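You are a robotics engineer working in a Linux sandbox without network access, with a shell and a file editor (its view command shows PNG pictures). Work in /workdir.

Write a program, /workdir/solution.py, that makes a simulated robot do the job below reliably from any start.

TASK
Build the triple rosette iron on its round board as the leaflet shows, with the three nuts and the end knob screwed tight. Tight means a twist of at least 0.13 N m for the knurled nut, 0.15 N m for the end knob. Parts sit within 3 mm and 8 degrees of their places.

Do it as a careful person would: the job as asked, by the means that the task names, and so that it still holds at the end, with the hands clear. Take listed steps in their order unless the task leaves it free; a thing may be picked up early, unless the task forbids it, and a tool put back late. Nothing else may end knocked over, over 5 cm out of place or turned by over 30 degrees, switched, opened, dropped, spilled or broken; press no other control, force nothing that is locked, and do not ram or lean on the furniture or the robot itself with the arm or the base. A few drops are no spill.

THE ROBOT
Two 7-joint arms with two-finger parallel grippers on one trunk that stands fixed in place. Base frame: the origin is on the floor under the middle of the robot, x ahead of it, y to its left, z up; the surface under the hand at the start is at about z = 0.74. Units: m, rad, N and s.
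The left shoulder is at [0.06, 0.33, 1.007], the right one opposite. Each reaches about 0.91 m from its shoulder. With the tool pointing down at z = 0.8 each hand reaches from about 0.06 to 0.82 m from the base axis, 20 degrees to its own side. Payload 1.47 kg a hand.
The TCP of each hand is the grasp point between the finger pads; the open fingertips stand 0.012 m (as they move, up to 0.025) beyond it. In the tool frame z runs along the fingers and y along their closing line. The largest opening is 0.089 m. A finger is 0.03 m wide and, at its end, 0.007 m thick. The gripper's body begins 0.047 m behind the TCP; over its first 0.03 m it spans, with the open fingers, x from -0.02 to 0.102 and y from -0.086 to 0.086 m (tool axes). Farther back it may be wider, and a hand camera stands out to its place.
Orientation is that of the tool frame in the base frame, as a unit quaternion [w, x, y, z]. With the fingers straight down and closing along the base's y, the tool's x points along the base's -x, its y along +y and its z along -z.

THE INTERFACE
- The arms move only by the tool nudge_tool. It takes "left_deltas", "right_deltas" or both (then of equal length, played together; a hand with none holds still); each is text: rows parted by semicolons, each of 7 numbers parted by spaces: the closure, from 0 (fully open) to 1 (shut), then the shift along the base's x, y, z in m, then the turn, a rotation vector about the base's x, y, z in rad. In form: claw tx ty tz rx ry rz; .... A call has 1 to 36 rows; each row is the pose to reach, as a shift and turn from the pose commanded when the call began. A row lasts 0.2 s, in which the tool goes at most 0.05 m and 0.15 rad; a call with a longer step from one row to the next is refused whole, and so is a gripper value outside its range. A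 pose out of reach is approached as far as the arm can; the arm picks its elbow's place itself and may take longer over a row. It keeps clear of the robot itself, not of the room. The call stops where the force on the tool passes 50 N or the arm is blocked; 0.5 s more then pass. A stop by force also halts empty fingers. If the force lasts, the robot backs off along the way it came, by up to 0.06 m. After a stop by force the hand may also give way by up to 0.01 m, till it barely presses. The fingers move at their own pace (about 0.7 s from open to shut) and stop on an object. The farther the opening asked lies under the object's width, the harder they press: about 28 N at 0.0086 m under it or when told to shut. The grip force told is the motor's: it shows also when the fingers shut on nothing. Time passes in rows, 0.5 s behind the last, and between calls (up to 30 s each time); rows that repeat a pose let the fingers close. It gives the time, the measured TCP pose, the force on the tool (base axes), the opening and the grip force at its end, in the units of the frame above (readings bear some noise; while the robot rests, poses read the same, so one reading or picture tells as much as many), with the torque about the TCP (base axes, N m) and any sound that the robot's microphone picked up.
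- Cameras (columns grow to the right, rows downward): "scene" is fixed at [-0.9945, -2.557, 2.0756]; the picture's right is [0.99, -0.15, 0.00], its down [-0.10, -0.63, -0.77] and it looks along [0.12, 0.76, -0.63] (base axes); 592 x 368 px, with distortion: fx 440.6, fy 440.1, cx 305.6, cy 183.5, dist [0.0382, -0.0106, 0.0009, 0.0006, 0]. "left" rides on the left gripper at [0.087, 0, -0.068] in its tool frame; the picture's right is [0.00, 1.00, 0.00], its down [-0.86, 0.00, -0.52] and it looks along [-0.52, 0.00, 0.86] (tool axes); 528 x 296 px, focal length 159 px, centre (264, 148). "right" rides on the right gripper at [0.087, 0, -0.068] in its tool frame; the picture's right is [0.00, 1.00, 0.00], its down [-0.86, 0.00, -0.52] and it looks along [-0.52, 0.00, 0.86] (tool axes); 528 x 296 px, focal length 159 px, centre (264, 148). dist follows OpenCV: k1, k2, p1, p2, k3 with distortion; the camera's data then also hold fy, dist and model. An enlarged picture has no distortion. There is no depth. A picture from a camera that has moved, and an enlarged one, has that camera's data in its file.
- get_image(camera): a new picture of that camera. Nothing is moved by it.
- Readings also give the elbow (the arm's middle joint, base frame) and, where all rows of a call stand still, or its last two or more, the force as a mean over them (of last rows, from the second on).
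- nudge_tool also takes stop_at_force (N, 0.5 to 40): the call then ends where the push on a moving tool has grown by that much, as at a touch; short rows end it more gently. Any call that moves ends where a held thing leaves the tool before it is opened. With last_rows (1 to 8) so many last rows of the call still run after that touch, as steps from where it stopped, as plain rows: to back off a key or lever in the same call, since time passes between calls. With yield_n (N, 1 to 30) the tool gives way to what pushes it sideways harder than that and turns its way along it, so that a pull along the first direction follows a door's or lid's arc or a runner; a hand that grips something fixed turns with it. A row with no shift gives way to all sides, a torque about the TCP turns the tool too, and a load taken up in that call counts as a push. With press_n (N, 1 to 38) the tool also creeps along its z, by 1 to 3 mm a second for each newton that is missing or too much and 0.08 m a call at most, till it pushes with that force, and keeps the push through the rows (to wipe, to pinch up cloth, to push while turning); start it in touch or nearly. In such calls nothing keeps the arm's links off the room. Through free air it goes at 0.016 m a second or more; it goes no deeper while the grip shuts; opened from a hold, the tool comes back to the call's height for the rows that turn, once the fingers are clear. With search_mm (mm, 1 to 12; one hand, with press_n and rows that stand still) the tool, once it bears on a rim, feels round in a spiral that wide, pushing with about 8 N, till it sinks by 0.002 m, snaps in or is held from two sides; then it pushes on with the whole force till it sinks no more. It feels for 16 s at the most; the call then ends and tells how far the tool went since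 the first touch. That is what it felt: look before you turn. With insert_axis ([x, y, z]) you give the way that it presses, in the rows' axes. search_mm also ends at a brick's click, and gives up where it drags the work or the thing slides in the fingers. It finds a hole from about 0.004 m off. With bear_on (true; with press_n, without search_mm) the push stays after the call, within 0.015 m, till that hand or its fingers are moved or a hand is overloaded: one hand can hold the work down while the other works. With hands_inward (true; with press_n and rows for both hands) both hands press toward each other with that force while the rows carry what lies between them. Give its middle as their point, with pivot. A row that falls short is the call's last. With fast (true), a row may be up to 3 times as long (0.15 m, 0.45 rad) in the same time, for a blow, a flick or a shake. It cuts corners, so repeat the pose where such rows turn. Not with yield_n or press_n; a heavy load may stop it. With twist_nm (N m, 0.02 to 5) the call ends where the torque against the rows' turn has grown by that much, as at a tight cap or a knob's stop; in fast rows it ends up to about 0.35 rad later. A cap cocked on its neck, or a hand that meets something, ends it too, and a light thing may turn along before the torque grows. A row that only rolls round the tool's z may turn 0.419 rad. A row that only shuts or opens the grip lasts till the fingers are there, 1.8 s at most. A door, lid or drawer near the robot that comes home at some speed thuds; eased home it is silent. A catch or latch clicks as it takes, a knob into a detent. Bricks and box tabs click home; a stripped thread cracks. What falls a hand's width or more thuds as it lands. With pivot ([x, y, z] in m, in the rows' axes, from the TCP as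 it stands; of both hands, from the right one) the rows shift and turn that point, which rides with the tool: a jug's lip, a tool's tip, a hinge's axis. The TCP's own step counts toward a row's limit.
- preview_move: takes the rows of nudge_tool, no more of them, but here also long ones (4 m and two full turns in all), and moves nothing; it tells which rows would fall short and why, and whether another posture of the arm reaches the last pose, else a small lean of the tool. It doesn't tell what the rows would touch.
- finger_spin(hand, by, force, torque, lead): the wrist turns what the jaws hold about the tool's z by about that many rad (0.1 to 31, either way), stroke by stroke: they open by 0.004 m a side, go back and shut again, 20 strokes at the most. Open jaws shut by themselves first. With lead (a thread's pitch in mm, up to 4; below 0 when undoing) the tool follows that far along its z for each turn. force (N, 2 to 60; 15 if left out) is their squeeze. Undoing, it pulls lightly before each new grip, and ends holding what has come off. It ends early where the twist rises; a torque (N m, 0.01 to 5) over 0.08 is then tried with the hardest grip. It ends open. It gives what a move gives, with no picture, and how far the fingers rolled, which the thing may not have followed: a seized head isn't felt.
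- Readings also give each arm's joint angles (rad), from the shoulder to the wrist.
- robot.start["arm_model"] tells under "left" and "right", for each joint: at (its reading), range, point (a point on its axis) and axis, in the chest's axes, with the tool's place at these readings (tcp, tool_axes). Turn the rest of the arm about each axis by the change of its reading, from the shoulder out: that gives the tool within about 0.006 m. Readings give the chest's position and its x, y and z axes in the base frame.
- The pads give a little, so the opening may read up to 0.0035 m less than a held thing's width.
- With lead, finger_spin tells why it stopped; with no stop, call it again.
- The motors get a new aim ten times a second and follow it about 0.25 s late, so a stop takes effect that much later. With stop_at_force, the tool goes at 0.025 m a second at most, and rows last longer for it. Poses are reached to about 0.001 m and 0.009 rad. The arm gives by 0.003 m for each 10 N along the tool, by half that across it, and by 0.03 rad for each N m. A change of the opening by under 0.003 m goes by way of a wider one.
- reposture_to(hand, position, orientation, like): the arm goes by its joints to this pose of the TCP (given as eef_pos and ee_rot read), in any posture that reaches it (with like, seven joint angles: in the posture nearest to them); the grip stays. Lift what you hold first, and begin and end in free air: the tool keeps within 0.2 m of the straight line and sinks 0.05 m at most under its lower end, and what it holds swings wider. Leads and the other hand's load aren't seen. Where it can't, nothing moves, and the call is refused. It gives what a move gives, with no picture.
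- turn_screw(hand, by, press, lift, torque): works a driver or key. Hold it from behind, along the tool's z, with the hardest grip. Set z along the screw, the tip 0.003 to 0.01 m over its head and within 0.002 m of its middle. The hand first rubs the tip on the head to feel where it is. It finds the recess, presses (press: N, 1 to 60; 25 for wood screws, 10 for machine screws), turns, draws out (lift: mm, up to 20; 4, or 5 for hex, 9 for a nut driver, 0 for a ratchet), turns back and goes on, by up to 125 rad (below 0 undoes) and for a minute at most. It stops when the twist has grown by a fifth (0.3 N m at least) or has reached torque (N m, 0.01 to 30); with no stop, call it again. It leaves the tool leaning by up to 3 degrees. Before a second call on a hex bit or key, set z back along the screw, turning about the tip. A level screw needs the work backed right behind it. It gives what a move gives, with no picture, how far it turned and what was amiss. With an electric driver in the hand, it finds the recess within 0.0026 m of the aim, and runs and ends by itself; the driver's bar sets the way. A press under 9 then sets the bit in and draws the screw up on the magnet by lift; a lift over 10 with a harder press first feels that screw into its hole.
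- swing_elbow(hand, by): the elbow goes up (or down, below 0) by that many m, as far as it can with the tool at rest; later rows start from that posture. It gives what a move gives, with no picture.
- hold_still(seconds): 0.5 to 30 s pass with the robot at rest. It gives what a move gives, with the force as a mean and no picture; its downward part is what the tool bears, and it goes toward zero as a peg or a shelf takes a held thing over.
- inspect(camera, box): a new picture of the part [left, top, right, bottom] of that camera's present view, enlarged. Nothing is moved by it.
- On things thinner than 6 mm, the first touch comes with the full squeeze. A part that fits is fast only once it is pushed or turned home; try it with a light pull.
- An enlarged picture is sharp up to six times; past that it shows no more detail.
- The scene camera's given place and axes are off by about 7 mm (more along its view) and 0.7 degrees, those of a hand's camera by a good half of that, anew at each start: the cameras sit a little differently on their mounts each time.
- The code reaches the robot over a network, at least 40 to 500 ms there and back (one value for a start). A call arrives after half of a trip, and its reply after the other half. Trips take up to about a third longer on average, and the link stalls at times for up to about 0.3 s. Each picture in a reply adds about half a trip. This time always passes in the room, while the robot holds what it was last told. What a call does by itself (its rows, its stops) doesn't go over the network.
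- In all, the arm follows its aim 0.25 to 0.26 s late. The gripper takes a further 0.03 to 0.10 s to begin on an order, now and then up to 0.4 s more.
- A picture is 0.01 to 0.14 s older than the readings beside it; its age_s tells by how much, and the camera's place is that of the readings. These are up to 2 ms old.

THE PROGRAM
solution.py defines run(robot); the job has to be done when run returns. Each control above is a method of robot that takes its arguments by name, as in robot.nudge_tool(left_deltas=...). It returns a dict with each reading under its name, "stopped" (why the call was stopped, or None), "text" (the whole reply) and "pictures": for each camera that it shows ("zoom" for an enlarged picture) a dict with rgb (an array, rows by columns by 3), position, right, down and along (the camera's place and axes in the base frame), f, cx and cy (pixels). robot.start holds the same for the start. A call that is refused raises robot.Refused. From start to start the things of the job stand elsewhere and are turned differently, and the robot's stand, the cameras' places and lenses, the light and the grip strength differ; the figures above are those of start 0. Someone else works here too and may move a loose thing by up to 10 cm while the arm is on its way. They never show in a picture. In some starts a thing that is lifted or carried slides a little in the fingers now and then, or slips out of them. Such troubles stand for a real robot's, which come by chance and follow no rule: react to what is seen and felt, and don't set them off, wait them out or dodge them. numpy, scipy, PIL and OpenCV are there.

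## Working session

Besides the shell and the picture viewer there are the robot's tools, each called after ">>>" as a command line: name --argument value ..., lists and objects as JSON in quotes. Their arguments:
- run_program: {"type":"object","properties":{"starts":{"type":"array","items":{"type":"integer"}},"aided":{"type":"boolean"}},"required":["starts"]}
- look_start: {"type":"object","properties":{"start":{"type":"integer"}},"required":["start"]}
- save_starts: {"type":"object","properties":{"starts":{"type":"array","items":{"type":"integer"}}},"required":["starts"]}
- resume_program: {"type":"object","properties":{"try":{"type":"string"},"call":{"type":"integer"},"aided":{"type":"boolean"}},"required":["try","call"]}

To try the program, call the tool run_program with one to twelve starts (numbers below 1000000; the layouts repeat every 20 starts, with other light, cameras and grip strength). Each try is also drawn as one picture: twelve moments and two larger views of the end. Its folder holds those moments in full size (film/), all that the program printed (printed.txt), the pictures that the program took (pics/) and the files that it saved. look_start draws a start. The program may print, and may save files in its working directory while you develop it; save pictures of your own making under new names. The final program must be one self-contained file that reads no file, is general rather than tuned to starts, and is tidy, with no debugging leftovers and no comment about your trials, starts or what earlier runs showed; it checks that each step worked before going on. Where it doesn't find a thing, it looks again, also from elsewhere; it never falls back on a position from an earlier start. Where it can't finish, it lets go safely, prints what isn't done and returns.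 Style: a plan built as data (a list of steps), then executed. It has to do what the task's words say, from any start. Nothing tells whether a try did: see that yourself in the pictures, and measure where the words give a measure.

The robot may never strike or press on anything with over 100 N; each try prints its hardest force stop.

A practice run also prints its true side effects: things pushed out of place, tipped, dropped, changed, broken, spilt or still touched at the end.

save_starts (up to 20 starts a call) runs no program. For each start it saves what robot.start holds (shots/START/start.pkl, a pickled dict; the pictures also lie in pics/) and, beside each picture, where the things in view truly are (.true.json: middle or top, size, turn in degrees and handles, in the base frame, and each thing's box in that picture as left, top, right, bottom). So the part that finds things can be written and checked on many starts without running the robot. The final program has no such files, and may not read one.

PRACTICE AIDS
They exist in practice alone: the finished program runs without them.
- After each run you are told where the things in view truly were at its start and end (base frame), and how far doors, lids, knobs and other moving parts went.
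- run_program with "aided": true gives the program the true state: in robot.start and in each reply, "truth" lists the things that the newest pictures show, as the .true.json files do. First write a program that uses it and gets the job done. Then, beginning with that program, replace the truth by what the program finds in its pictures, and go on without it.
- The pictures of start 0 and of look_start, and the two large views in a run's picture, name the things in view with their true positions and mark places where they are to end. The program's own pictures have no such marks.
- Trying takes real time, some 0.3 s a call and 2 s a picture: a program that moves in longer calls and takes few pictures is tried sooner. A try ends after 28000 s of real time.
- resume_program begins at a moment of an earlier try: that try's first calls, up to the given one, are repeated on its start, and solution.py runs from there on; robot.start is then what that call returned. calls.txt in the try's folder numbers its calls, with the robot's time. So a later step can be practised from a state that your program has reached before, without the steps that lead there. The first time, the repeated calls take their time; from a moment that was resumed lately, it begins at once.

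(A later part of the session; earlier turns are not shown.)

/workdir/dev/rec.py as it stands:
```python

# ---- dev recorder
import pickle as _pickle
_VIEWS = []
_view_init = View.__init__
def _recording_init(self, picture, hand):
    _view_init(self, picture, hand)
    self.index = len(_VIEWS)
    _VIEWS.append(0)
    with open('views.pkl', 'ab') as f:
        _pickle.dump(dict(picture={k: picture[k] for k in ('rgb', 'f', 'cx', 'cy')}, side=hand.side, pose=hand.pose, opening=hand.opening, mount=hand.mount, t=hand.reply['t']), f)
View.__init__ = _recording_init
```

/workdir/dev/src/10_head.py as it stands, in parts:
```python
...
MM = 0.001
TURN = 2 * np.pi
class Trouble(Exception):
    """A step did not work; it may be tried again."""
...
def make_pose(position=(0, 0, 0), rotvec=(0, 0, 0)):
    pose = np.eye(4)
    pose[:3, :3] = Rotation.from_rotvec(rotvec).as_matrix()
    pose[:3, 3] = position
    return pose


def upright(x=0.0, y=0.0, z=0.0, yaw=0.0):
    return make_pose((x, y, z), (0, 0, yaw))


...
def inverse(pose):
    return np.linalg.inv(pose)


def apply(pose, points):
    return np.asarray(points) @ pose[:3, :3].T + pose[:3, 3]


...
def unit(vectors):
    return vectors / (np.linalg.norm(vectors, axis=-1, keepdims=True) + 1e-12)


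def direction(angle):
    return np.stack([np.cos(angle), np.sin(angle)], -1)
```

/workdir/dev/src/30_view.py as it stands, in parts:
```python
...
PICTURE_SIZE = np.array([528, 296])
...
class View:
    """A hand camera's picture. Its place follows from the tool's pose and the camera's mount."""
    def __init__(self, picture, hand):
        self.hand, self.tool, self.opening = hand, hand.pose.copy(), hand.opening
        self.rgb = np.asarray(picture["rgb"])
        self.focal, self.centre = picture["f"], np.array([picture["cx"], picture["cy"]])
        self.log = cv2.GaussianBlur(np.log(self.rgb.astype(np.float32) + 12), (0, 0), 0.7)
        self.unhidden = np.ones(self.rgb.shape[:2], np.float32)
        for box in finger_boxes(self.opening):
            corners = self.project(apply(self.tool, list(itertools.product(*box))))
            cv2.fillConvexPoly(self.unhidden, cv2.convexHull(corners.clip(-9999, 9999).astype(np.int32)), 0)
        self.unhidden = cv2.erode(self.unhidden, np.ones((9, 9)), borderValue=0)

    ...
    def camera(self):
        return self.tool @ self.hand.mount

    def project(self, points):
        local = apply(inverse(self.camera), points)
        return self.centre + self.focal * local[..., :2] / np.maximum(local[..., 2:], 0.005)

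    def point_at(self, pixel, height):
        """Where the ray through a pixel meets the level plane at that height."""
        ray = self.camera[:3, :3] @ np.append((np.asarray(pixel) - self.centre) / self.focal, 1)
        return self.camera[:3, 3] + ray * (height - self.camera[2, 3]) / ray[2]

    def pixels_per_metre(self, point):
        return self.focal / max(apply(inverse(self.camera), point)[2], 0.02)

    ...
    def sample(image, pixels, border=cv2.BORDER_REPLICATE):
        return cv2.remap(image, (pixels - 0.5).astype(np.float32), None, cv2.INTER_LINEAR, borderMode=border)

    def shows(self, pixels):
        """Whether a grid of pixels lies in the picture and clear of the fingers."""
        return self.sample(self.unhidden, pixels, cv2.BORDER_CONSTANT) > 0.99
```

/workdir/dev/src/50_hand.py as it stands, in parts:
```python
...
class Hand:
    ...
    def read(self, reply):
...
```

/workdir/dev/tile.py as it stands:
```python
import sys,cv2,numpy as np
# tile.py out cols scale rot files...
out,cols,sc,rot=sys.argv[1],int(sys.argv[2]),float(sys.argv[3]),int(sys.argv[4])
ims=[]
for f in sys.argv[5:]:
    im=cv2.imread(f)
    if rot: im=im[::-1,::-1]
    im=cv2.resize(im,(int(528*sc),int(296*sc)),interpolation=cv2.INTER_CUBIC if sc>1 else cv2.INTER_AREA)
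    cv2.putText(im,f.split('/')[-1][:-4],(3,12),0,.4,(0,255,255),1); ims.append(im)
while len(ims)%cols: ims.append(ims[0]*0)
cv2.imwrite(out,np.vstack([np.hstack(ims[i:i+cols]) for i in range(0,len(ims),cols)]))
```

>>> run_program --starts '[1,2,10]'

```text
start 1: the program ran to its end; ended at 43 s after 24 calls; force stops 0; side effects: none; picture: runs/008_start1/film.png
truly, at the start (base frame, m): rosette board middle [0.615, -0.171, 0.754], turned 37.0 degrees; heart batter mould middle [0.707, 0.019, 0.759], turned -91.0 degrees; flower batter mould middle [0.479, 0.071, 0.759], turned 172.0 degrees; clover batter mould middle [0.685, 0.15, 0.759], turned 71.0 degrees; three-armed stem middle [0.754, -0.45, 0.812], turned 100.0 degrees; heat guard middle [0.513, -0.392, 0.747], turned -178.0 degrees; wooden grip middle [0.442, -0.34, 0.78], turned 100.0 degrees; knurled nut middle [0.566, 0.131, 0.747], turned -21.0 degrees; knurled nut middle [0.44, -0.138, 0.747], turned 62.0 degrees; knurled nut middle [0.654, -0.436, 0.747], turned 84.0 degrees; end knob middle [0.606, -0.401, 0.75], turned 10.0 degrees; piston rod middle [0.605, -0.558, 0.798], turned 90.0 degrees; pump lid middle [0.585, -0.68, 0.751], turned -90.0 degrees; pump spring middle [0.685, -0.56, 0.762], turned 90.0 degrees; guide bush middle [0.47, -0.74, 0.751], turned 90.0 degrees; pump body middle [0.695, -0.68, 0.806], turned -90.0 degrees
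truly, at the end (base frame, m): rosette board middle [0.615, -0.171, 0.754], turned 37.0 degrees; heart batter mould middle [0.707, 0.019, 0.759], turned -91.0 degrees; flower batter mould middle [0.479, 0.071, 0.759], turned 172.0 degrees; clover batter mould middle [0.685, 0.15, 0.759], turned 71.0 degrees; three-armed stem middle [0.754, -0.45, 0.812], turned 100.0 degrees; heat guard middle [0.513, -0.392, 0.747], turned -178.0 degrees; wooden grip middle [0.442, -0.34, 0.78], turned 100.0 degrees; knurled nut middle [0.566, 0.131, 0.747], turned -21.0 degrees; knurled nut middle [0.44, -0.138, 0.747], turned 62.0 degrees; knurled nut middle [0.654, -0.436, 0.747], turned 84.0 degrees; end knob middle [0.606, -0.401, 0.75], turned 10.0 degrees; wheel spacer middle [0.525, 0.48, 0.745], turned 123.0 degrees; wheel spacer middle [0.525, 0.54, 0.745], turned 112.0 degrees; wheel spacer middle [0.525, 0.42, 0.745], turned 134.0 degrees
[-0.11  0.09 -0.33  1.65  0.35  1.56 -2.04] [ 0.    -0.001  0.001] 456.0
[-0.36  0.22 -0.23  1.47  0.34  1.65 -2.17] [-0.001  0.002  0.002] 456.0

start 2: the program ran to its end; ended at 30 s after 23 calls; force stops 0; side effects: none; picture: runs/008_start2/film.png
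truly, at the start (base frame, m): rosette board middle [0.541, -0.019, 0.754], turned -84.0 degrees; heart batter mould middle [0.339, 0.149, 0.759], turned -79.0 degrees; flower batter mould middle [0.448, 0.144, 0.759], turned -43.0 degrees; clover batter mould middle [0.461, 0.268, 0.759], turned -24.0 degrees; three-armed stem middle [0.593, -0.217, 0.812], turned -78.0 degrees; heat guard middle [0.362, -0.192, 0.747], turned -81.0 degrees; wooden grip middle [0.584, -0.385, 0.78], turned -134.0 degrees; knurled nut middle [0.278, -0.076, 0.747], turned 79.0 degrees; knurled nut middle [0.382, -0.041, 0.747], turned 96.0 degrees; knurled nut middle [0.477, -0.164, 0.747], turned -37.0 degrees; end knob middle [0.408, -0.391, 0.75], turned 178.0 degrees; piston rod middle [0.455, -0.458, 0.798], turned 90.0 degrees; pump spring middle [0.535, -0.46, 0.762], turned 90.0 degrees
truly, at the end (base frame, m): rosette board middle [0.541, -0.019, 0.754], turned -84.0 degrees; heart batter mould middle [0.339, 0.149, 0.759], turned -79.0 degrees; flower batter mould middle [0.448, 0.144, 0.759], turned -43.0 degrees; clover batter mould middle [0.461, 0.268, 0.759], turned -24.0 degrees; three-armed stem middle [0.593, -0.217, 0.812], turned -78.0 degrees; heat guard middle [0.362, -0.192, 0.747], turned -81.0 degrees; wooden grip middle [0.584, -0.385, 0.78], turned -134.0 degrees; knurled nut middle [0.278, -0.076, 0.747], turned 79.0 degrees; knurled nut middle [0.382, -0.041, 0.747], turned 96.0 degrees; knurled nut middle [0.477, -0.164, 0.747], turned -37.0 degrees; end knob middle [0.408, -0.391, 0.75], turned 178.0 degrees; docker frame middle [0.5, 0.624, 0.842], turned -90.0 degrees; wheel spacer middle [0.375, 0.52, 0.745], turned 134.0 degrees; piston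 rod middle [0.455, -0.458, 0.798], turned 90.0 degrees; wheel spacer middle [0.375, 0.58, 0.745], turned 123.0 degrees; thumb nut middle [0.43, 0.455, 0.75], turned 90.0 degrees
[ 0.08  0.1  -0.53  1.64  0.36  1.56 -2.05] [ 0.002 -0.    -0.   ] 451.6
[ 0.3   0.4  -1.12  1.45  0.61  1.76 -2.36] [-0.002 -0.001 -0.001] 451.6

start 10: the program ran to its end; ended at 30 s after 23 calls; force stops 0; side effects: none; picture: runs/008_start10/film.png
truly, at the start (base frame, m): rosette board middle [0.602, -0.035, 0.754], turned -69.0 degrees; heart batter mould middle [0.424, 0.155, 0.759], turned 170.0 degrees; flower batter mould middle [0.602, 0.235, 0.759], turned -160.0 degrees; clover batter mould middle [0.845, 0.182, 0.759], turned 35.0 degrees; three-armed stem middle [0.66, -0.256, 0.812], turned -85.0 degrees; heat guard middle [0.478, -0.235, 0.747], turned 42.0 degrees; wooden grip middle [0.526, -0.312, 0.78], turned 153.0 degrees; knurled nut middle [0.587, 0.139, 0.747], turned 160.0 degrees; knurled nut middle [0.401, -0.003, 0.747], turned 71.0 degrees; knurled nut middle [0.41, -0.232, 0.747], turned 91.0 degrees; end knob middle [0.427, -0.102, 0.75], turned -22.0 degrees; piston rod middle [0.555, -0.458, 0.798], turned 90.0 degrees; rosette iron leaflet middle [0.855, -0.124, 0.873], turned -92.0 degrees
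truly, at the end (base frame, m): rosette board middle [0.602, -0.035, 0.754], turned -69.0 degrees; heart batter mould middle [0.424, 0.155, 0.759], turned 170.0 degrees; flower batter mould middle [0.602, 0.235, 0.759], turned -160.0 degrees; clover batter mould middle [0.845, 0.182, 0.759], turned 35.0 degrees; three-armed stem middle [0.66, -0.256, 0.812], turned -85.0 degrees; heat guard middle [0.478, -0.235, 0.747], turned 42.0 degrees; wooden grip middle [0.526, -0.312, 0.78], turned 153.0 degrees; knurled nut middle [0.587, 0.139, 0.747], turned 160.0 degrees; knurled nut middle [0.401, -0.003, 0.747], turned 71.0 degrees; knurled nut middle [0.41, -0.232, 0.747], turned 91.0 degrees; end knob middle [0.427, -0.102, 0.75], turned -22.0 degrees; wheel spacer middle [0.475, 0.52, 0.745], turned 134.0 degrees; guide bush middle [0.42, -0.64, 0.751], turned 90.0 degrees; wheel spacer middle [0.475, 0.58, 0.745], turned 123.0 degrees; docker frame middle [0.6, 0.624, 0.842], turned -90.0 degrees; thumb nut middle [0.53, 0.455, 0.75], turned 90.0 degrees
[-0.31  0.09 -0.12  1.66  0.33  1.54 -2.02] [ 0.     0.    -0.003] 447.3
[ 0.29  0.44 -1.14  1.41  0.64  1.8  -2.37] [ 0.001 -0.003  0.004] 455.3
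```

```bash
cd /workdir; ls -l --time-style=full-iso runs/*/printed.txt | tail -3; d=$(ls -d runs/*|tail -1); python3 dev/tile.py dev/t.png 4 0.7 0 $(ls $d/pics/*zoom.png)
```

```text
-rw-r--r-- 1 agent agent  146 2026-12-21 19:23:50.755085566 +0000 runs/008_start1/printed.txt
-rw-r--r-- 1 agent agent  146 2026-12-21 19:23:44.059085566 +0000 runs/008_start10/printed.txt
-rw-r--r-- 1 agent agent  146 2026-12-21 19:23:40.319085566 +0000 runs/008_start2/printed.txt
```

View /workdir/dev/t.png

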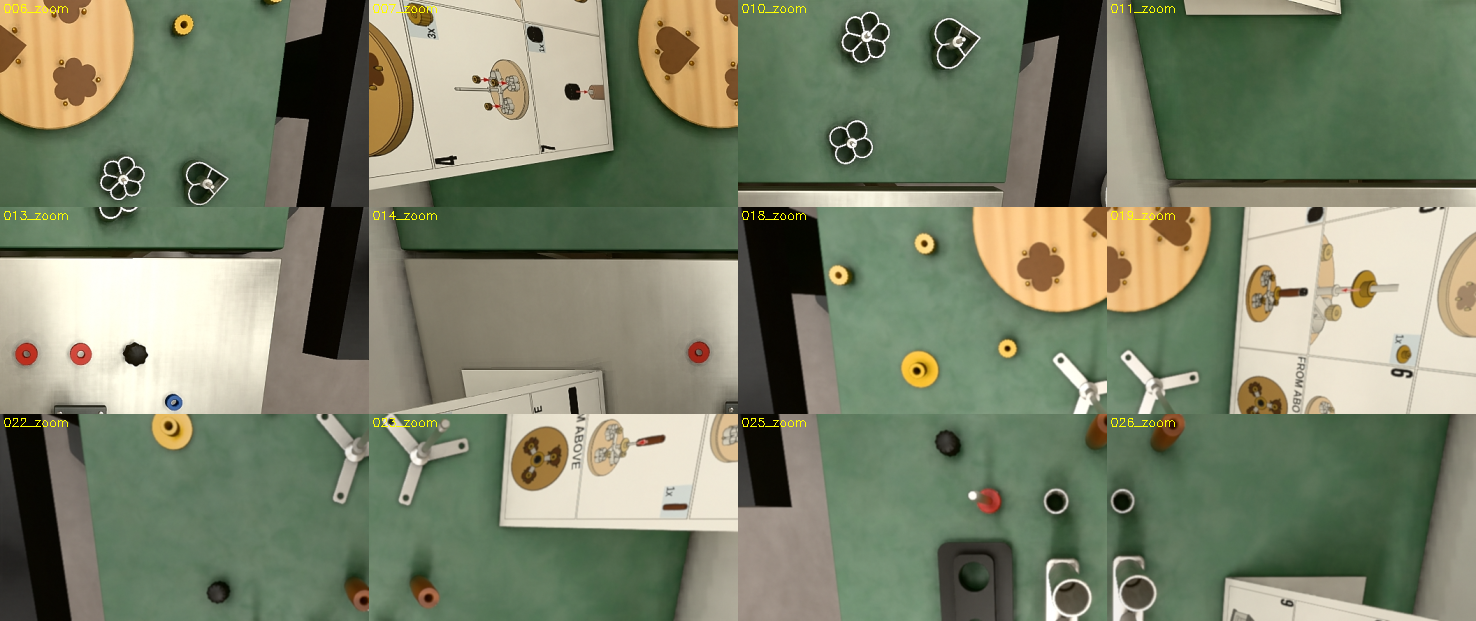

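```bash
cd /workdir
cat > dev/src/20_parts.py <<'E'

# ------------------------------------------------------------------ the parts

BOARD_TOP = 0.021
BOARD_RADIUS = 0.1
SEAT_RADIUS = 0.0542
RIM_HEIGHT = 0.0168
HUB_HEIGHT = 0.023
STUD_HEIGHT = 0.038
ARM_THICKNESS = 0.003
COLLAR_HEIGHT = 0.040
STEM_HEIGHT = 0.144

# An edge is known by the channel (red, green, blue, whiteness) that falls from its inside to its outside.
RED_FALLS, RED_RISES, GREEN_RISES = (1, 0, 0, 0), (-1, 0, 0, 0), (0, -1, 0, 0)
WHITE_FALLS, ANY_CHANGE = (0, 0, 0, 1), (0, 0, 0, 0)


def arc(radius, start=0.0, end=TURN, centre=(0, 0)):
    count = max(12, int(abs(end - start) * radius / (2 * MM)))
    return np.array(centre) + radius * direction(np.linspace(start, end, count + 1))


def stroke(start, end):
    return np.linspace(start, end, int(np.linalg.norm(np.subtract(end, start)) / (2 * MM)) + 2)


def all_round(curves, count, phase=0.0):
    return [curve @ upright(yaw=phase + k * TURN / count)[:2, :2].T for k in range(count) for curve in curves]


def petals(count, offset, radius):
    """The wall and the spokes of a mould made of round petals."""
    half = np.pi / count
    notch = (offset * np.cos(half) + np.sqrt(radius ** 2 - (offset * np.sin(half)) ** 2)) * direction(half)
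    span = 0.88 * np.arctan2(notch[1], notch[0] - offset)
    return (all_round([arc(radius, -span, span, (offset, 0))], count, np.pi / 6),
            all_round([stroke(0.008 * direction(half), 0.92 * notch)], count, np.pi / 6))


def heart():
    """The wall and the spokes of the heart; its point lies toward -x."""
    lobe = arc(0.01493, -0.9, 2.295, (0.0075, 0.0129))
    half = [lobe, stroke(lobe[-1], (-0.0285, 0.0006))]
    spoke = stroke(0.0078 * direction(2.295), 0.018 * direction(2.295))
    return half + [curve[::-1] * (1, -1) for curve in half], [spoke, spoke * (1, -1), stroke((0.008, 0), (0.014, 0))]


def edges(curves, height, look, ridge=0.0):
    """Rows of point, tangent, look and ridge half-width; the inside lies to a curve's left."""
    rows = []
    for curve in curves:
        if curve.shape[1] == 2:
            curve = np.column_stack([curve, np.full(len(curve), height)])
        for start, end in zip(curve, curve[1:]):
            rows.append([*(start + end) / 2, *unit(end - start), *look, ridge])
    return np.array(rows).reshape(-1, 11)


def edges_at(rows, pose):
    return np.column_stack([apply(pose, rows[:, :3]), rows[:, 3:6] @ pose[:3, :3].T, rows[:, 6:]])


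class Shape:
    """A kind of part, standing on z = 0 with its axis along z.

    `body` lists the cylinders (radius, top) that it fills, `profile` the circles
    (radius, height) whose hull is its silhouette, `period` the turn after which it
    looks the same (0 if it is round). The fingertips hold it at the height `hold`,
    where it is `width` wide.
    """

    def __init__(self, name, rows, body, period=0.0, hold=0.0, width=0.0, profile=(), silhouette=ANY_CHANGE):
        self.name, self.rows, self.body, self.period = name, np.vstack(rows), body, period
        self.hold, self.width, self.profile, self.silhouette = hold, width, profile, silhouette
        self.radius = max(radius for radius, _ in body)
        self.height = max(top for _, top in body)

    def edges(self, view, pose):
        """The edges to be expected in this view."""
        if not self.profile:
            return self.rows
        rings = np.vstack([edges([arc(radius)], height, ANY_CHANGE)[:, :3] for radius, height in self.profile])
        hull = cv2.convexHull(view.project(apply(pose, rings)).astype(np.float32), clockwise=True, returnPoints=False)
        corners = rings[hull.ravel()]
        sides = [stroke(start, end) for start, end in zip(corners, np.roll(corners, -1, 0))]
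        return np.vstack([self.rows, edges(sides, 0, self.silhouette)])

    def box(self, pose, margin=0.0):
        """Points that bound the part as it stands, for framing a picture."""
        rim = (self.radius + margin) * direction(np.arange(8) * TURN / 8)
        return apply(pose, [(x, y, z) for x, y in rim for z in (0, self.rows[:, 2].max())])


def mould(name, curves, period):
    wall, spokes = curves
    shape = Shape(name, [edges(wall + spokes, RIM_HEIGHT, WHITE_FALLS, 0.0008)],
                  [(0.03, RIM_HEIGHT), (0.0064, HUB_HEIGHT), (0.003, STUD_HEIGHT)], period, hold=0.0255, width=0.006)
    shape.wall = wall
    return shape


HEART = mould("heart mould", heart(), TURN)
FLOWER = mould("flower mould", petals(6, 0.018, 0.01), TURN / 6)
CLOVER = mould("clover mould", petals(4, 0.01555, 0.0124), TURN / 4)
MOULDS = [HEART, FLOWER, CLOVER]
SEATS = [upright(yaw=k * TURN / 3) @ upright(SEAT_RADIUS, 0, BOARD_TOP) for k in range(3)]
MARKS = [edges_at(edges(shape.wall, 0, RED_RISES), seat) for shape, seat in zip(MOULDS, SEATS)]
BOARD_EDGE = edges([arc(BOARD_RADIUS - 0.0005)], BOARD_TOP, RED_FALLS)[::2]
BOARD = Shape("board", MARKS, [(BOARD_RADIUS, 0.029)], TURN)

ARM_SIDES = [stroke((0.014, -0.008), (0.058, -0.008)), stroke((0.062, -0.004), (0.062, 0.004)),
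             stroke((0.058, 0.008), (0.014, 0.008))]
STEM = Shape("stem", [edges(all_round(ARM_SIDES, 3), ARM_THICKNESS, WHITE_FALLS)],
             [(0.063, 0.01), (0.008, STEM_HEIGHT)], TURN / 3, hold=0.11, width=0.008)
NUT = Shape("nut", [edges([arc(0.0111), arc(0.0042)], 0.0147, ANY_CHANGE)],
            [(0.0115, 0.015)], hold=0.006, width=0.0225, profile=[(0.0112, 0.0052), (0.0112, 0.0145)])
GUARD = Shape("heat guard", [edges([arc(0.0098), arc(0.0058)], 0.014, ANY_CHANGE)],
              [(0.024, 0.003), (0.01, 0.014)], hold=0.005, width=0.02, profile=[(0.0238, 0.0005), (0.0238, 0.0022)])
GRIP = Shape("wooden grip", [edges([arc(0.0115), arc(0.0058)], 0.08, ANY_CHANGE)], [(0.014, 0.08)],
             hold=0.03, width=0.0275, profile=[(0.0115, 0), (0.0138, 0.04), (0.0115, 0.08)])
KNOB = Shape("end knob", [edges([arc(0.0095)], 0.021, ANY_CHANGE)[:1]], [(0.014, 0.021)], hold=0.004, width=0.027,
             profile=[(0.0134, 0), (0.0134, 0.0158), (0.0095, 0.0208)], silhouette=GREEN_RISES)

E
python3 - <<'E'
s=open('/workdir/dev/src/30_view.py').read()
s=s.replace("""        self.log = cv2.GaussianBlur(np.log(self.rgb.astype(np.float32) + 12), (0, 0), 0.7)
""","""        smooth = cv2.GaussianBlur(self.rgb.astype(np.float32), (0, 0), 0.7)
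        self.channels = np.dstack([smooth, 1.5 * smooth.min(2) - 0.5 * smooth.max(2)])
        red, green, blue = smooth.transpose(2, 0, 1)
        self.bare = (green > 1.07 * red + 1) & (green > 1.03 * blue) & (blue > 0.45 * green)
""")
open('/workdir/dev/src/30_view.py','w').write(s)
E
cat > dev/src/35_track.py <<'E'

# ------------------------------------------------------------------ measuring by edges

ON_TABLE = np.array([4 * MM, 4 * MM, 0, 0, 0, 0.12])
PROBES = np.random.default_rng(0).uniform(-1, 1, (4000, 6))


def edge_profiles(view, rows, reach):
    """For the visible edge points: rows, pixels, normals, offsets along the normals and the edge strength there."""
    rows = rows[view.shows(view.project(rows[None, :, :3]))[0]]
    if len(rows) < 12:
        raise Trouble("the part is out of sight")
    points, tangents, looks = rows[:, :3], rows[:, 3:6], rows[:, 6:10]
    pixels = view.project(points)
    normals = unit(view.project(points + 0.1 * MM * tangents) - pixels)[:, ::-1] * (-1, 1)
    beside = view.project(points + rows[:, 10:] * np.cross(tangents, (0, 0, 1))) - pixels
    half = np.abs((beside * normals).sum(1))[:, None]
    offsets = np.arange(-round(2 * reach), round(2 * reach) + 1) / 2

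    def across(shift):
        return pixels[:, None] + normals[:, None] * (offsets + shift)[..., None]

    def fall(shift):
        return view.sample(view.channels, across(shift - 1)) - view.sample(view.channels, across(shift + 1))

    outer = fall(half)
    strength = (outer * looks[:, None]).sum(2).clip(0)
    if half.any():
        inner = (-fall(-half) * looks[:, None]).sum(2).clip(0)
        strength = np.where(half > 0, np.sqrt(strength * inner), strength)
    strength = np.where(looks.any(1)[:, None], strength, np.linalg.norm(outer[..., :3], axis=2) / 1.5)
    brightness = view.sample(view.channels, across(0 * half))[..., 1].mean(1, keepdims=True)
    return rows, pixels, normals, offsets, view.shows(across(half)) * strength / (brightness + 30)


def match_edges(view, rows, reach):
    """The edge nearest to each expected point: points, pixels found, normals, and weights from 0 to 1."""
    rows, pixels, normals, offsets, strength = edge_profiles(view, rows, reach + 0.5)
    before, peak, after = strength[:, :-2], strength[:, 1:-1], strength[:, 2:]
    merit = peak * (peak >= before) * (peak > after) * np.exp(-0.5 * (offsets[1:-1] / reach) ** 2)
    best = np.arange(len(rows)), merit.argmax(1)
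    between = 0.5 * (before - after)[best] / np.minimum((before - 2 * peak + after)[best], -1e-9)
    found = offsets[1:-1][best[1]] + 0.5 * between.clip(-1, 1)
    weights = np.clip((peak[best] * (merit[best] > 0) - 0.025) / 0.06, 0, 1)
    return rows[:, :3], pixels + normals * found[:, None], normals, weights


def jacobian(function, values):
    middle = function(values)
    return middle, np.column_stack([(function(values + 1e-6 * step) - middle) / 1e-6 for step in np.eye(len(values))])


def solve(misfit, values, spread, weights, tolerance, rounds=3):
    """Robust least squares; the values are expected within `spread` of zero."""
    for _ in range(rounds):
        errors, slopes = jacobian(misfit, values)
        weighted = slopes.T * weights / (1 + (errors / tolerance) ** 2)
        prior = 1 / np.maximum(spread, 1e-7) ** 2
        values = values - np.linalg.solve(weighted @ slopes + np.diag(prior), weighted @ errors + prior * values)
    return values


def track(view, shape, guess, spread, frame=None, firmness=1.0):
    """Fit a shape to the picture's edges; gives its pose and the share of its edges that were found.

    It may lie off the guess by `spread`: shifts along and turns about the axes of `frame`.
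    """
    frame = upright(*guess[:3, 3]) if frame is None else frame
    spread = np.array(spread) * (1, 1, 1, 1, 1, shape.period > 0)
    inside = inverse(frame) @ guess
    scale = view.pixels_per_metre(guess[:3, 3])
    tolerance = max(1.0, 0.35 * MM * scale)

    def posed(change):
        return frame @ make_pose(change[:3], change[3:]) @ inside

    def expected(change):
        return edges_at(shape.edges(view, posed(change)), posed(change))

    def misfit_of(change, points, pixels, normals):
        own = apply(inverse(posed(change)), points)
        return lambda other: ((view.project(apply(posed(other), own)) - pixels) * normals).sum(1)

    change = np.zeros(6)
    span = scale * (np.linalg.norm(spread[:3]) + np.linalg.norm(spread[3:]) * np.linalg.norm(shape.rows[:, :2], axis=1).max())
    for share in (1, 0.5, 0.25, 0.12):
        rows, pixels, normals, offsets, strength = edge_profiles(view, expected(change), min(70, share * span + 2))
        strength = ndimage.gaussian_filter1d(strength ** 2 / (strength ** 2 + 0.01), max(1, share * span / 6), axis=1)
        slopes = jacobian(misfit_of(change, rows[:, :3], pixels, normals), change)[1]
        trials = np.vstack([np.zeros(6), PROBES * spread * share])
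        index = np.rint(2 * (trials @ slopes.T - offsets[0])).astype(int).clip(0, len(offsets) - 1)
        change = change + trials[strength[np.arange(len(rows)), index].sum(1).argmax()]
    for reach in (3, 2, 1.5, 1.5):
        points, pixels, normals, weights = match_edges(view, expected(change), reach * tolerance)
        misfit = misfit_of(change, points, pixels, normals)
        change = solve(misfit, change, spread / firmness, weights / tolerance ** 2, reach * tolerance / 2)
    return posed(change), float(np.mean(weights * (np.abs(misfit(change)) < 1.2 * tolerance)))


# ------------------------------------------------------------------ finding

def from_above(view, image, height, pitch):
    """The picture as it lies on a level plane: the values, which of them are seen, and the grid's corner."""
    corners = np.array([view.point_at(PICTURE_SIZE * share, height)[:2] for share in itertools.product((0, 1), repeat=2)])
    low, high = (np.clip(bound, view.camera[:2, 3] - 0.5, view.camera[:2, 3] + 0.5) for bound in (corners.min(0), corners.max(0)))
    x, y = np.meshgrid(*(np.arange(a - 0.04, b + 0.04, pitch) for a, b in zip(low, high)))
    pixels = view.project(np.dstack([x, y, np.full_like(x, height)]))
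    return view.sample(image, pixels), view.shows(pixels), low - 0.04


def by_pattern(view, shape, table):
    """Likely poses of a part whose edges lie in one plane."""
    height, ridge = shape.rows[0, 2], shape.rows[0, 10]
    pitch = MM if ridge else 2 * MM
    level, seen, corner = from_above(view, view.channels, table + height, pitch)
    image = np.log(np.maximum(level @ np.abs(shape.rows[0, 6:10]), 0) + 30).astype(np.float32) * np.sign(shape.rows[0, 6:10].sum())
    if ridge:
        layers = [np.tanh(8 * (cv2.GaussianBlur(image, (0, 0), 0.8) - cv2.GaussianBlur(image, (0, 0), 2.5)))]
    else:
        slopes = np.gradient(cv2.GaussianBlur(image, (0, 0), 1))[::-1]
        layers = [slope / (np.hypot(*slopes) + 0.04) for slope in slopes]
    layers = [(layer * seen).astype(np.float32) for layer in layers]
    size = np.linalg.norm(shape.rows[:, :2], axis=1).max()
    half = int(size / pitch) + 2
    best, best_yaw = np.full(seen.shape, -1.0), np.zeros(seen.shape)
    for yaw in np.arange(0, shape.period, 2.4 * pitch / size):
        rows = edges_at(shape.rows, upright(yaw=yaw))
        columns, lines = np.rint(rows[:, :2] / pitch + half).astype(int).T
        score = 0
        for layer, weights in zip(layers, [1.0] if ridge else [-rows[:, 4], rows[:, 3]]):
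            pattern = np.zeros((2 * half + 1, 2 * half + 1), np.float32)
            np.add.at(pattern, (lines, columns), weights / len(rows))
            score = score + cv2.filter2D(layer, -1, pattern, borderType=cv2.BORDER_CONSTANT)
        best_yaw[score > best], best = yaw, np.maximum(score, best)
    peaks = np.argwhere((best == ndimage.maximum_filter(best, half)) & (best > 0.3))
    peaks = sorted(map(tuple, peaks), key=lambda peak: -best[peak])[:3]
    return [upright(*(corner + pitch * np.array(peak[::-1])), table, best_yaw[peak]) for peak in peaks]


def by_colour(view, shape, table):
    """Likely poses of a round part: patches of its colour and about its size."""
    red, green, blue, _ = view.channels.transpose(2, 0, 1)
    if shape is KNOB:
        mask = (green < 0.62 * np.median(green[view.bare] if view.bare.any() else green)) & (green < 1.2 * red + 4)
    else:
        mask = (red - blue > 0.3 * (green + 15)) & (red > 0.85 * green)
    labels, count = ndimage.label(ndimage.binary_fill_holes(mask & (view.unhidden > 0)))
    poses = []
    for label in np.flatnonzero(np.bincount(labels.ravel())[1:] > 25) + 1:
        patch = labels == label
        middle = np.mean([height for _, height in shape.profile])
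        pose = upright(*view.point_at(np.argwhere(patch).mean(0)[::-1] + 0.5, table + middle)[:2], table)
        area = cv2.contourArea(cv2.convexHull(view.project(apply(pose, shape.edges(view, pose)[:, :3])).astype(np.float32)))
        redness, yellowness = (np.median(a[patch & mask] / (b[patch & mask] + 5)) for a, b in ((red, green), (green, blue)))
        fitting = {NUT: redness < 1.45, GUARD: redness < 1.6, GRIP: 1.35 < redness < 2.6 and yellowness > 1.1, KNOB: True}
        if fitting[shape] and 0.5 < patch.sum() / area < 1.45:
            poses.append(pose)
    return poses


def bare_share(view, shape, pose):
    """How much of a ring around the part is bare table."""
    ring = edges([arc(shape.radius + 0.009)], 0, ANY_CHANGE)[:, :3]
    pixels = view.project(apply(pose, ring))[None]
    bare = view.sample(view.bare.astype(np.float32), pixels)[view.shows(pixels)]
    return bare.sum() / max(len(bare), len(ring) / 2)


def sightings(view, shape, table):
    """Parts of this shape that stand on the table in the view, as (quality, pose)."""
    found = []
    for guess in (by_colour if shape.profile else by_pattern)(view, shape, table):
        try:
            pose, quality = track(view, shape, guess, ON_TABLE * (1, 1, 0, 0, 0, 0.03 / shape.radius))
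        except Trouble:
            continue
        shown = view.shows(view.project(apply(pose, shape.edges(view, pose)[None, :, :3]))).mean()
        if shown > 0.6 and quality > 0.4 and bare_share(view, shape, pose) > 0.35:
            found.append((quality * shown, pose))
    return sorted(found, key=lambda item: -item[0])

E
cat > dev/util.py <<'E'
import sys,pickle,types,json,glob,os
sys.path.insert(0,'/workdir/dev')
import numpy as np
np.set_printoptions(suppress=True,linewidth=170,precision=3)
S=types.ModuleType('S'); exec(compile(''.join(open(f).read() for f in sorted(glob.glob('/workdir/dev/src/*.py'))),'src','exec'),S.__dict__)
globals().update({k:v for k,v in S.__dict__.items() if not k.startswith('__')})
def mkview(d,mount=None):
    h=types.SimpleNamespace(pose=d['pose'],opening=d['opening'],mount=d['mount'] if mount is None else mount,side=d['side']); v=View(d['picture'],h); v.t=d.get('t'); return v
def records(run):
    out=[]
    with open(f'{run}/views.pkl','rb') as f:
        while True:
            try: out.append(pickle.load(f))
            except EOFError: return out
def views(run): return [mkview(d) for d in records(run)]
def truth(start):
    T={}
    for c in('scene','right','left'):
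        for t in json.load(open(f'/workdir/shots/{start%20}/pics/000_{c}.true.json'))['things']: T[(t['name'],tuple(t['centre']))]=t
    return list(T.values())
NAMES={'rosette board':BOARD,'heart batter mould':HEART,'flower batter mould':FLOWER,'clover batter mould':CLOVER,'three-armed stem':STEM,'knurled nut':NUT,'heat guard':GUARD,'wooden grip':GRIP,'end knob':KNOB}
def draw(v,items,text='',k=1):
    im=cv2.resize(v.rgb[...,::-1],None,fx=k,fy=k,interpolation=cv2.INTER_CUBIC).copy()
    for shape,pose in items:
        px=v.project(apply(pose,shape.edges(v,pose)[:,:3])); ok=v.shows(px[None])[0]
        for p,o in zip(px,ok): cv2.circle(im,(int(p[0]*k*16-8),int(p[1]*k*16-8)),14,(0,0,255) if o else (255,0,0),-1,cv2.LINE_AA,4)
    cv2.putText(im,text,(3,14),0,.45,(0,255,255),1); return im
def tile(ims,cols=3,out='/workdir/dev/t.png',k=1):
    ims=[cv2.resize(i,None,fx=k,fy=k,interpolation=cv2.INTER_AREA) for i in ims]
    while len(ims)%cols: ims.append(ims[0]*0)
    cv2.imwrite(out,np.vstack([np.hstack(ims[i:i+cols]) for i in range(0,len(ims),cols)]))
E
cat > dev/test_detect.py <<'E'
from util import *
import time
for run in sys.argv[1:]:
    st=int(run.split('start')[1].strip('/')); V=views(run)[2:14]; T=truth(st); t0=time.time(); print('start',st)
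    for name,shape in NAMES.items():
        tr=[np.array(t['centre'][:2]) for t in T if t['name']==name]
        F=[(q,p,i) for i,v in enumerate(V) for q,p in sightings(v,shape,0.74)]
        good=[[round(q,2) for q,p,i in F if np.linalg.norm(p[:2,3]-c)<0.025] for c in tr]
        bad=[(round(q,2),i+2,p[:2,3].round(2).tolist()) for q,p,i in F if min(np.linalg.norm(p[:2,3]-c) for c in tr)>=0.025]
        if '-v' in os.environ.get('V','') or bad or any(not g or max(g)<0.7 for g in good): print('  ',shape.name,[[float(x) for x in g] for g in good],'BAD' if bad else '',[(float(a),b,c) for a,b,c in bad] or '')
    print('   time',round(time.time()-t0,1))
E
V=-v python3 dev/test_detect.py runs/008_start*
```

```text
start 1
   board [[0.84]] BAD [(0.36, 11, [0.64, -0.21])]
   heart mould [[0.88]]  
   flower mould [[1.0]]  
   clover mould [[0.83, 0.47, 0.47, 1.0, 0.48, 0.47]]  
   stem [[1.0]] BAD [(0.34, 8, [0.34, -0.02])]
   nut [[0.97, 0.93, 0.92, 0.89], [0.92], [0.93]]  
   heat guard [[0.9, 0.94]]  
   wooden grip [[]]  
   end knob [[0.98, 0.95]] BAD [(0.58, 10, [0.44, -0.34]), (0.56, 13, [0.6, -0.55])]
   time 186.1
start 10
   board [[0.76, 0.79]] BAD [(0.44, 3, [0.61, 0.02])]
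   heart mould [[0.73, 0.88]]  
   flower mould [[1.0]]  
   clover mould [[0.99, 0.48, 0.48]]  
   stem [[0.88]]  
   nut [[0.89, 0.9, 0.75, 0.86], [0.95, 0.7], [0.77, 0.9]]  
   heat guard [[0.59, 0.97]]  
   wooden grip [[0.98]] BAD [(0.63, 12, [0.55, -0.46]), (0.62, 13, [0.55, -0.46])]
   end knob [[0.98]] BAD [(0.73, 2, [0.59, 0.14]), (0.63, 2, [0.44, 0.14]), (0.59, 10, [0.53, -0.31]), (0.51, 12, [0.56, -0.46]), (0.49, 13, [0.56, -0.46])]
   time 186.3
start 2
   board [[0.62]] BAD [(0.39, 2, [0.56, 0.02])]
   heart mould [[0.81, 0.88]]  
   flower mould [[1.0, 0.36, 1.0]]  
   clover mould [[1.0, 0.51, 0.5]]  
   stem [[0.82, 0.59, 0.96]]  
   nut [[0.93], [0.93, 0.86], [0.92]]  
   heat guard [[0.89, 0.6]]  
   wooden grip [[0.64, 0.99, 0.78]] BAD [(0.58, 12, [0.46, -0.45])]
   end knob [[0.98, 0.98]] BAD [(0.65, 4, [0.48, 0.26]), (0.63, 4, [0.34, 0.16]), (0.55, 4, [0.47, 0.28]), (0.51, 4, [0.46, 0.25]), (0.5, 10, [0.59, -0.38]), (0.54, 11, [0.59, -0.38]), (0.56, 12, [0.54, -0.45]), (0.52, 12, [0.46, -0.45]), (0.48, 12, [0.59, -0.38]), (0.42, 12, [0.57, -0.57]), (0.58, 13, [0.54, -0.45]), (0.54, 13, [0.59, -0.38])]
   time 187.1
```

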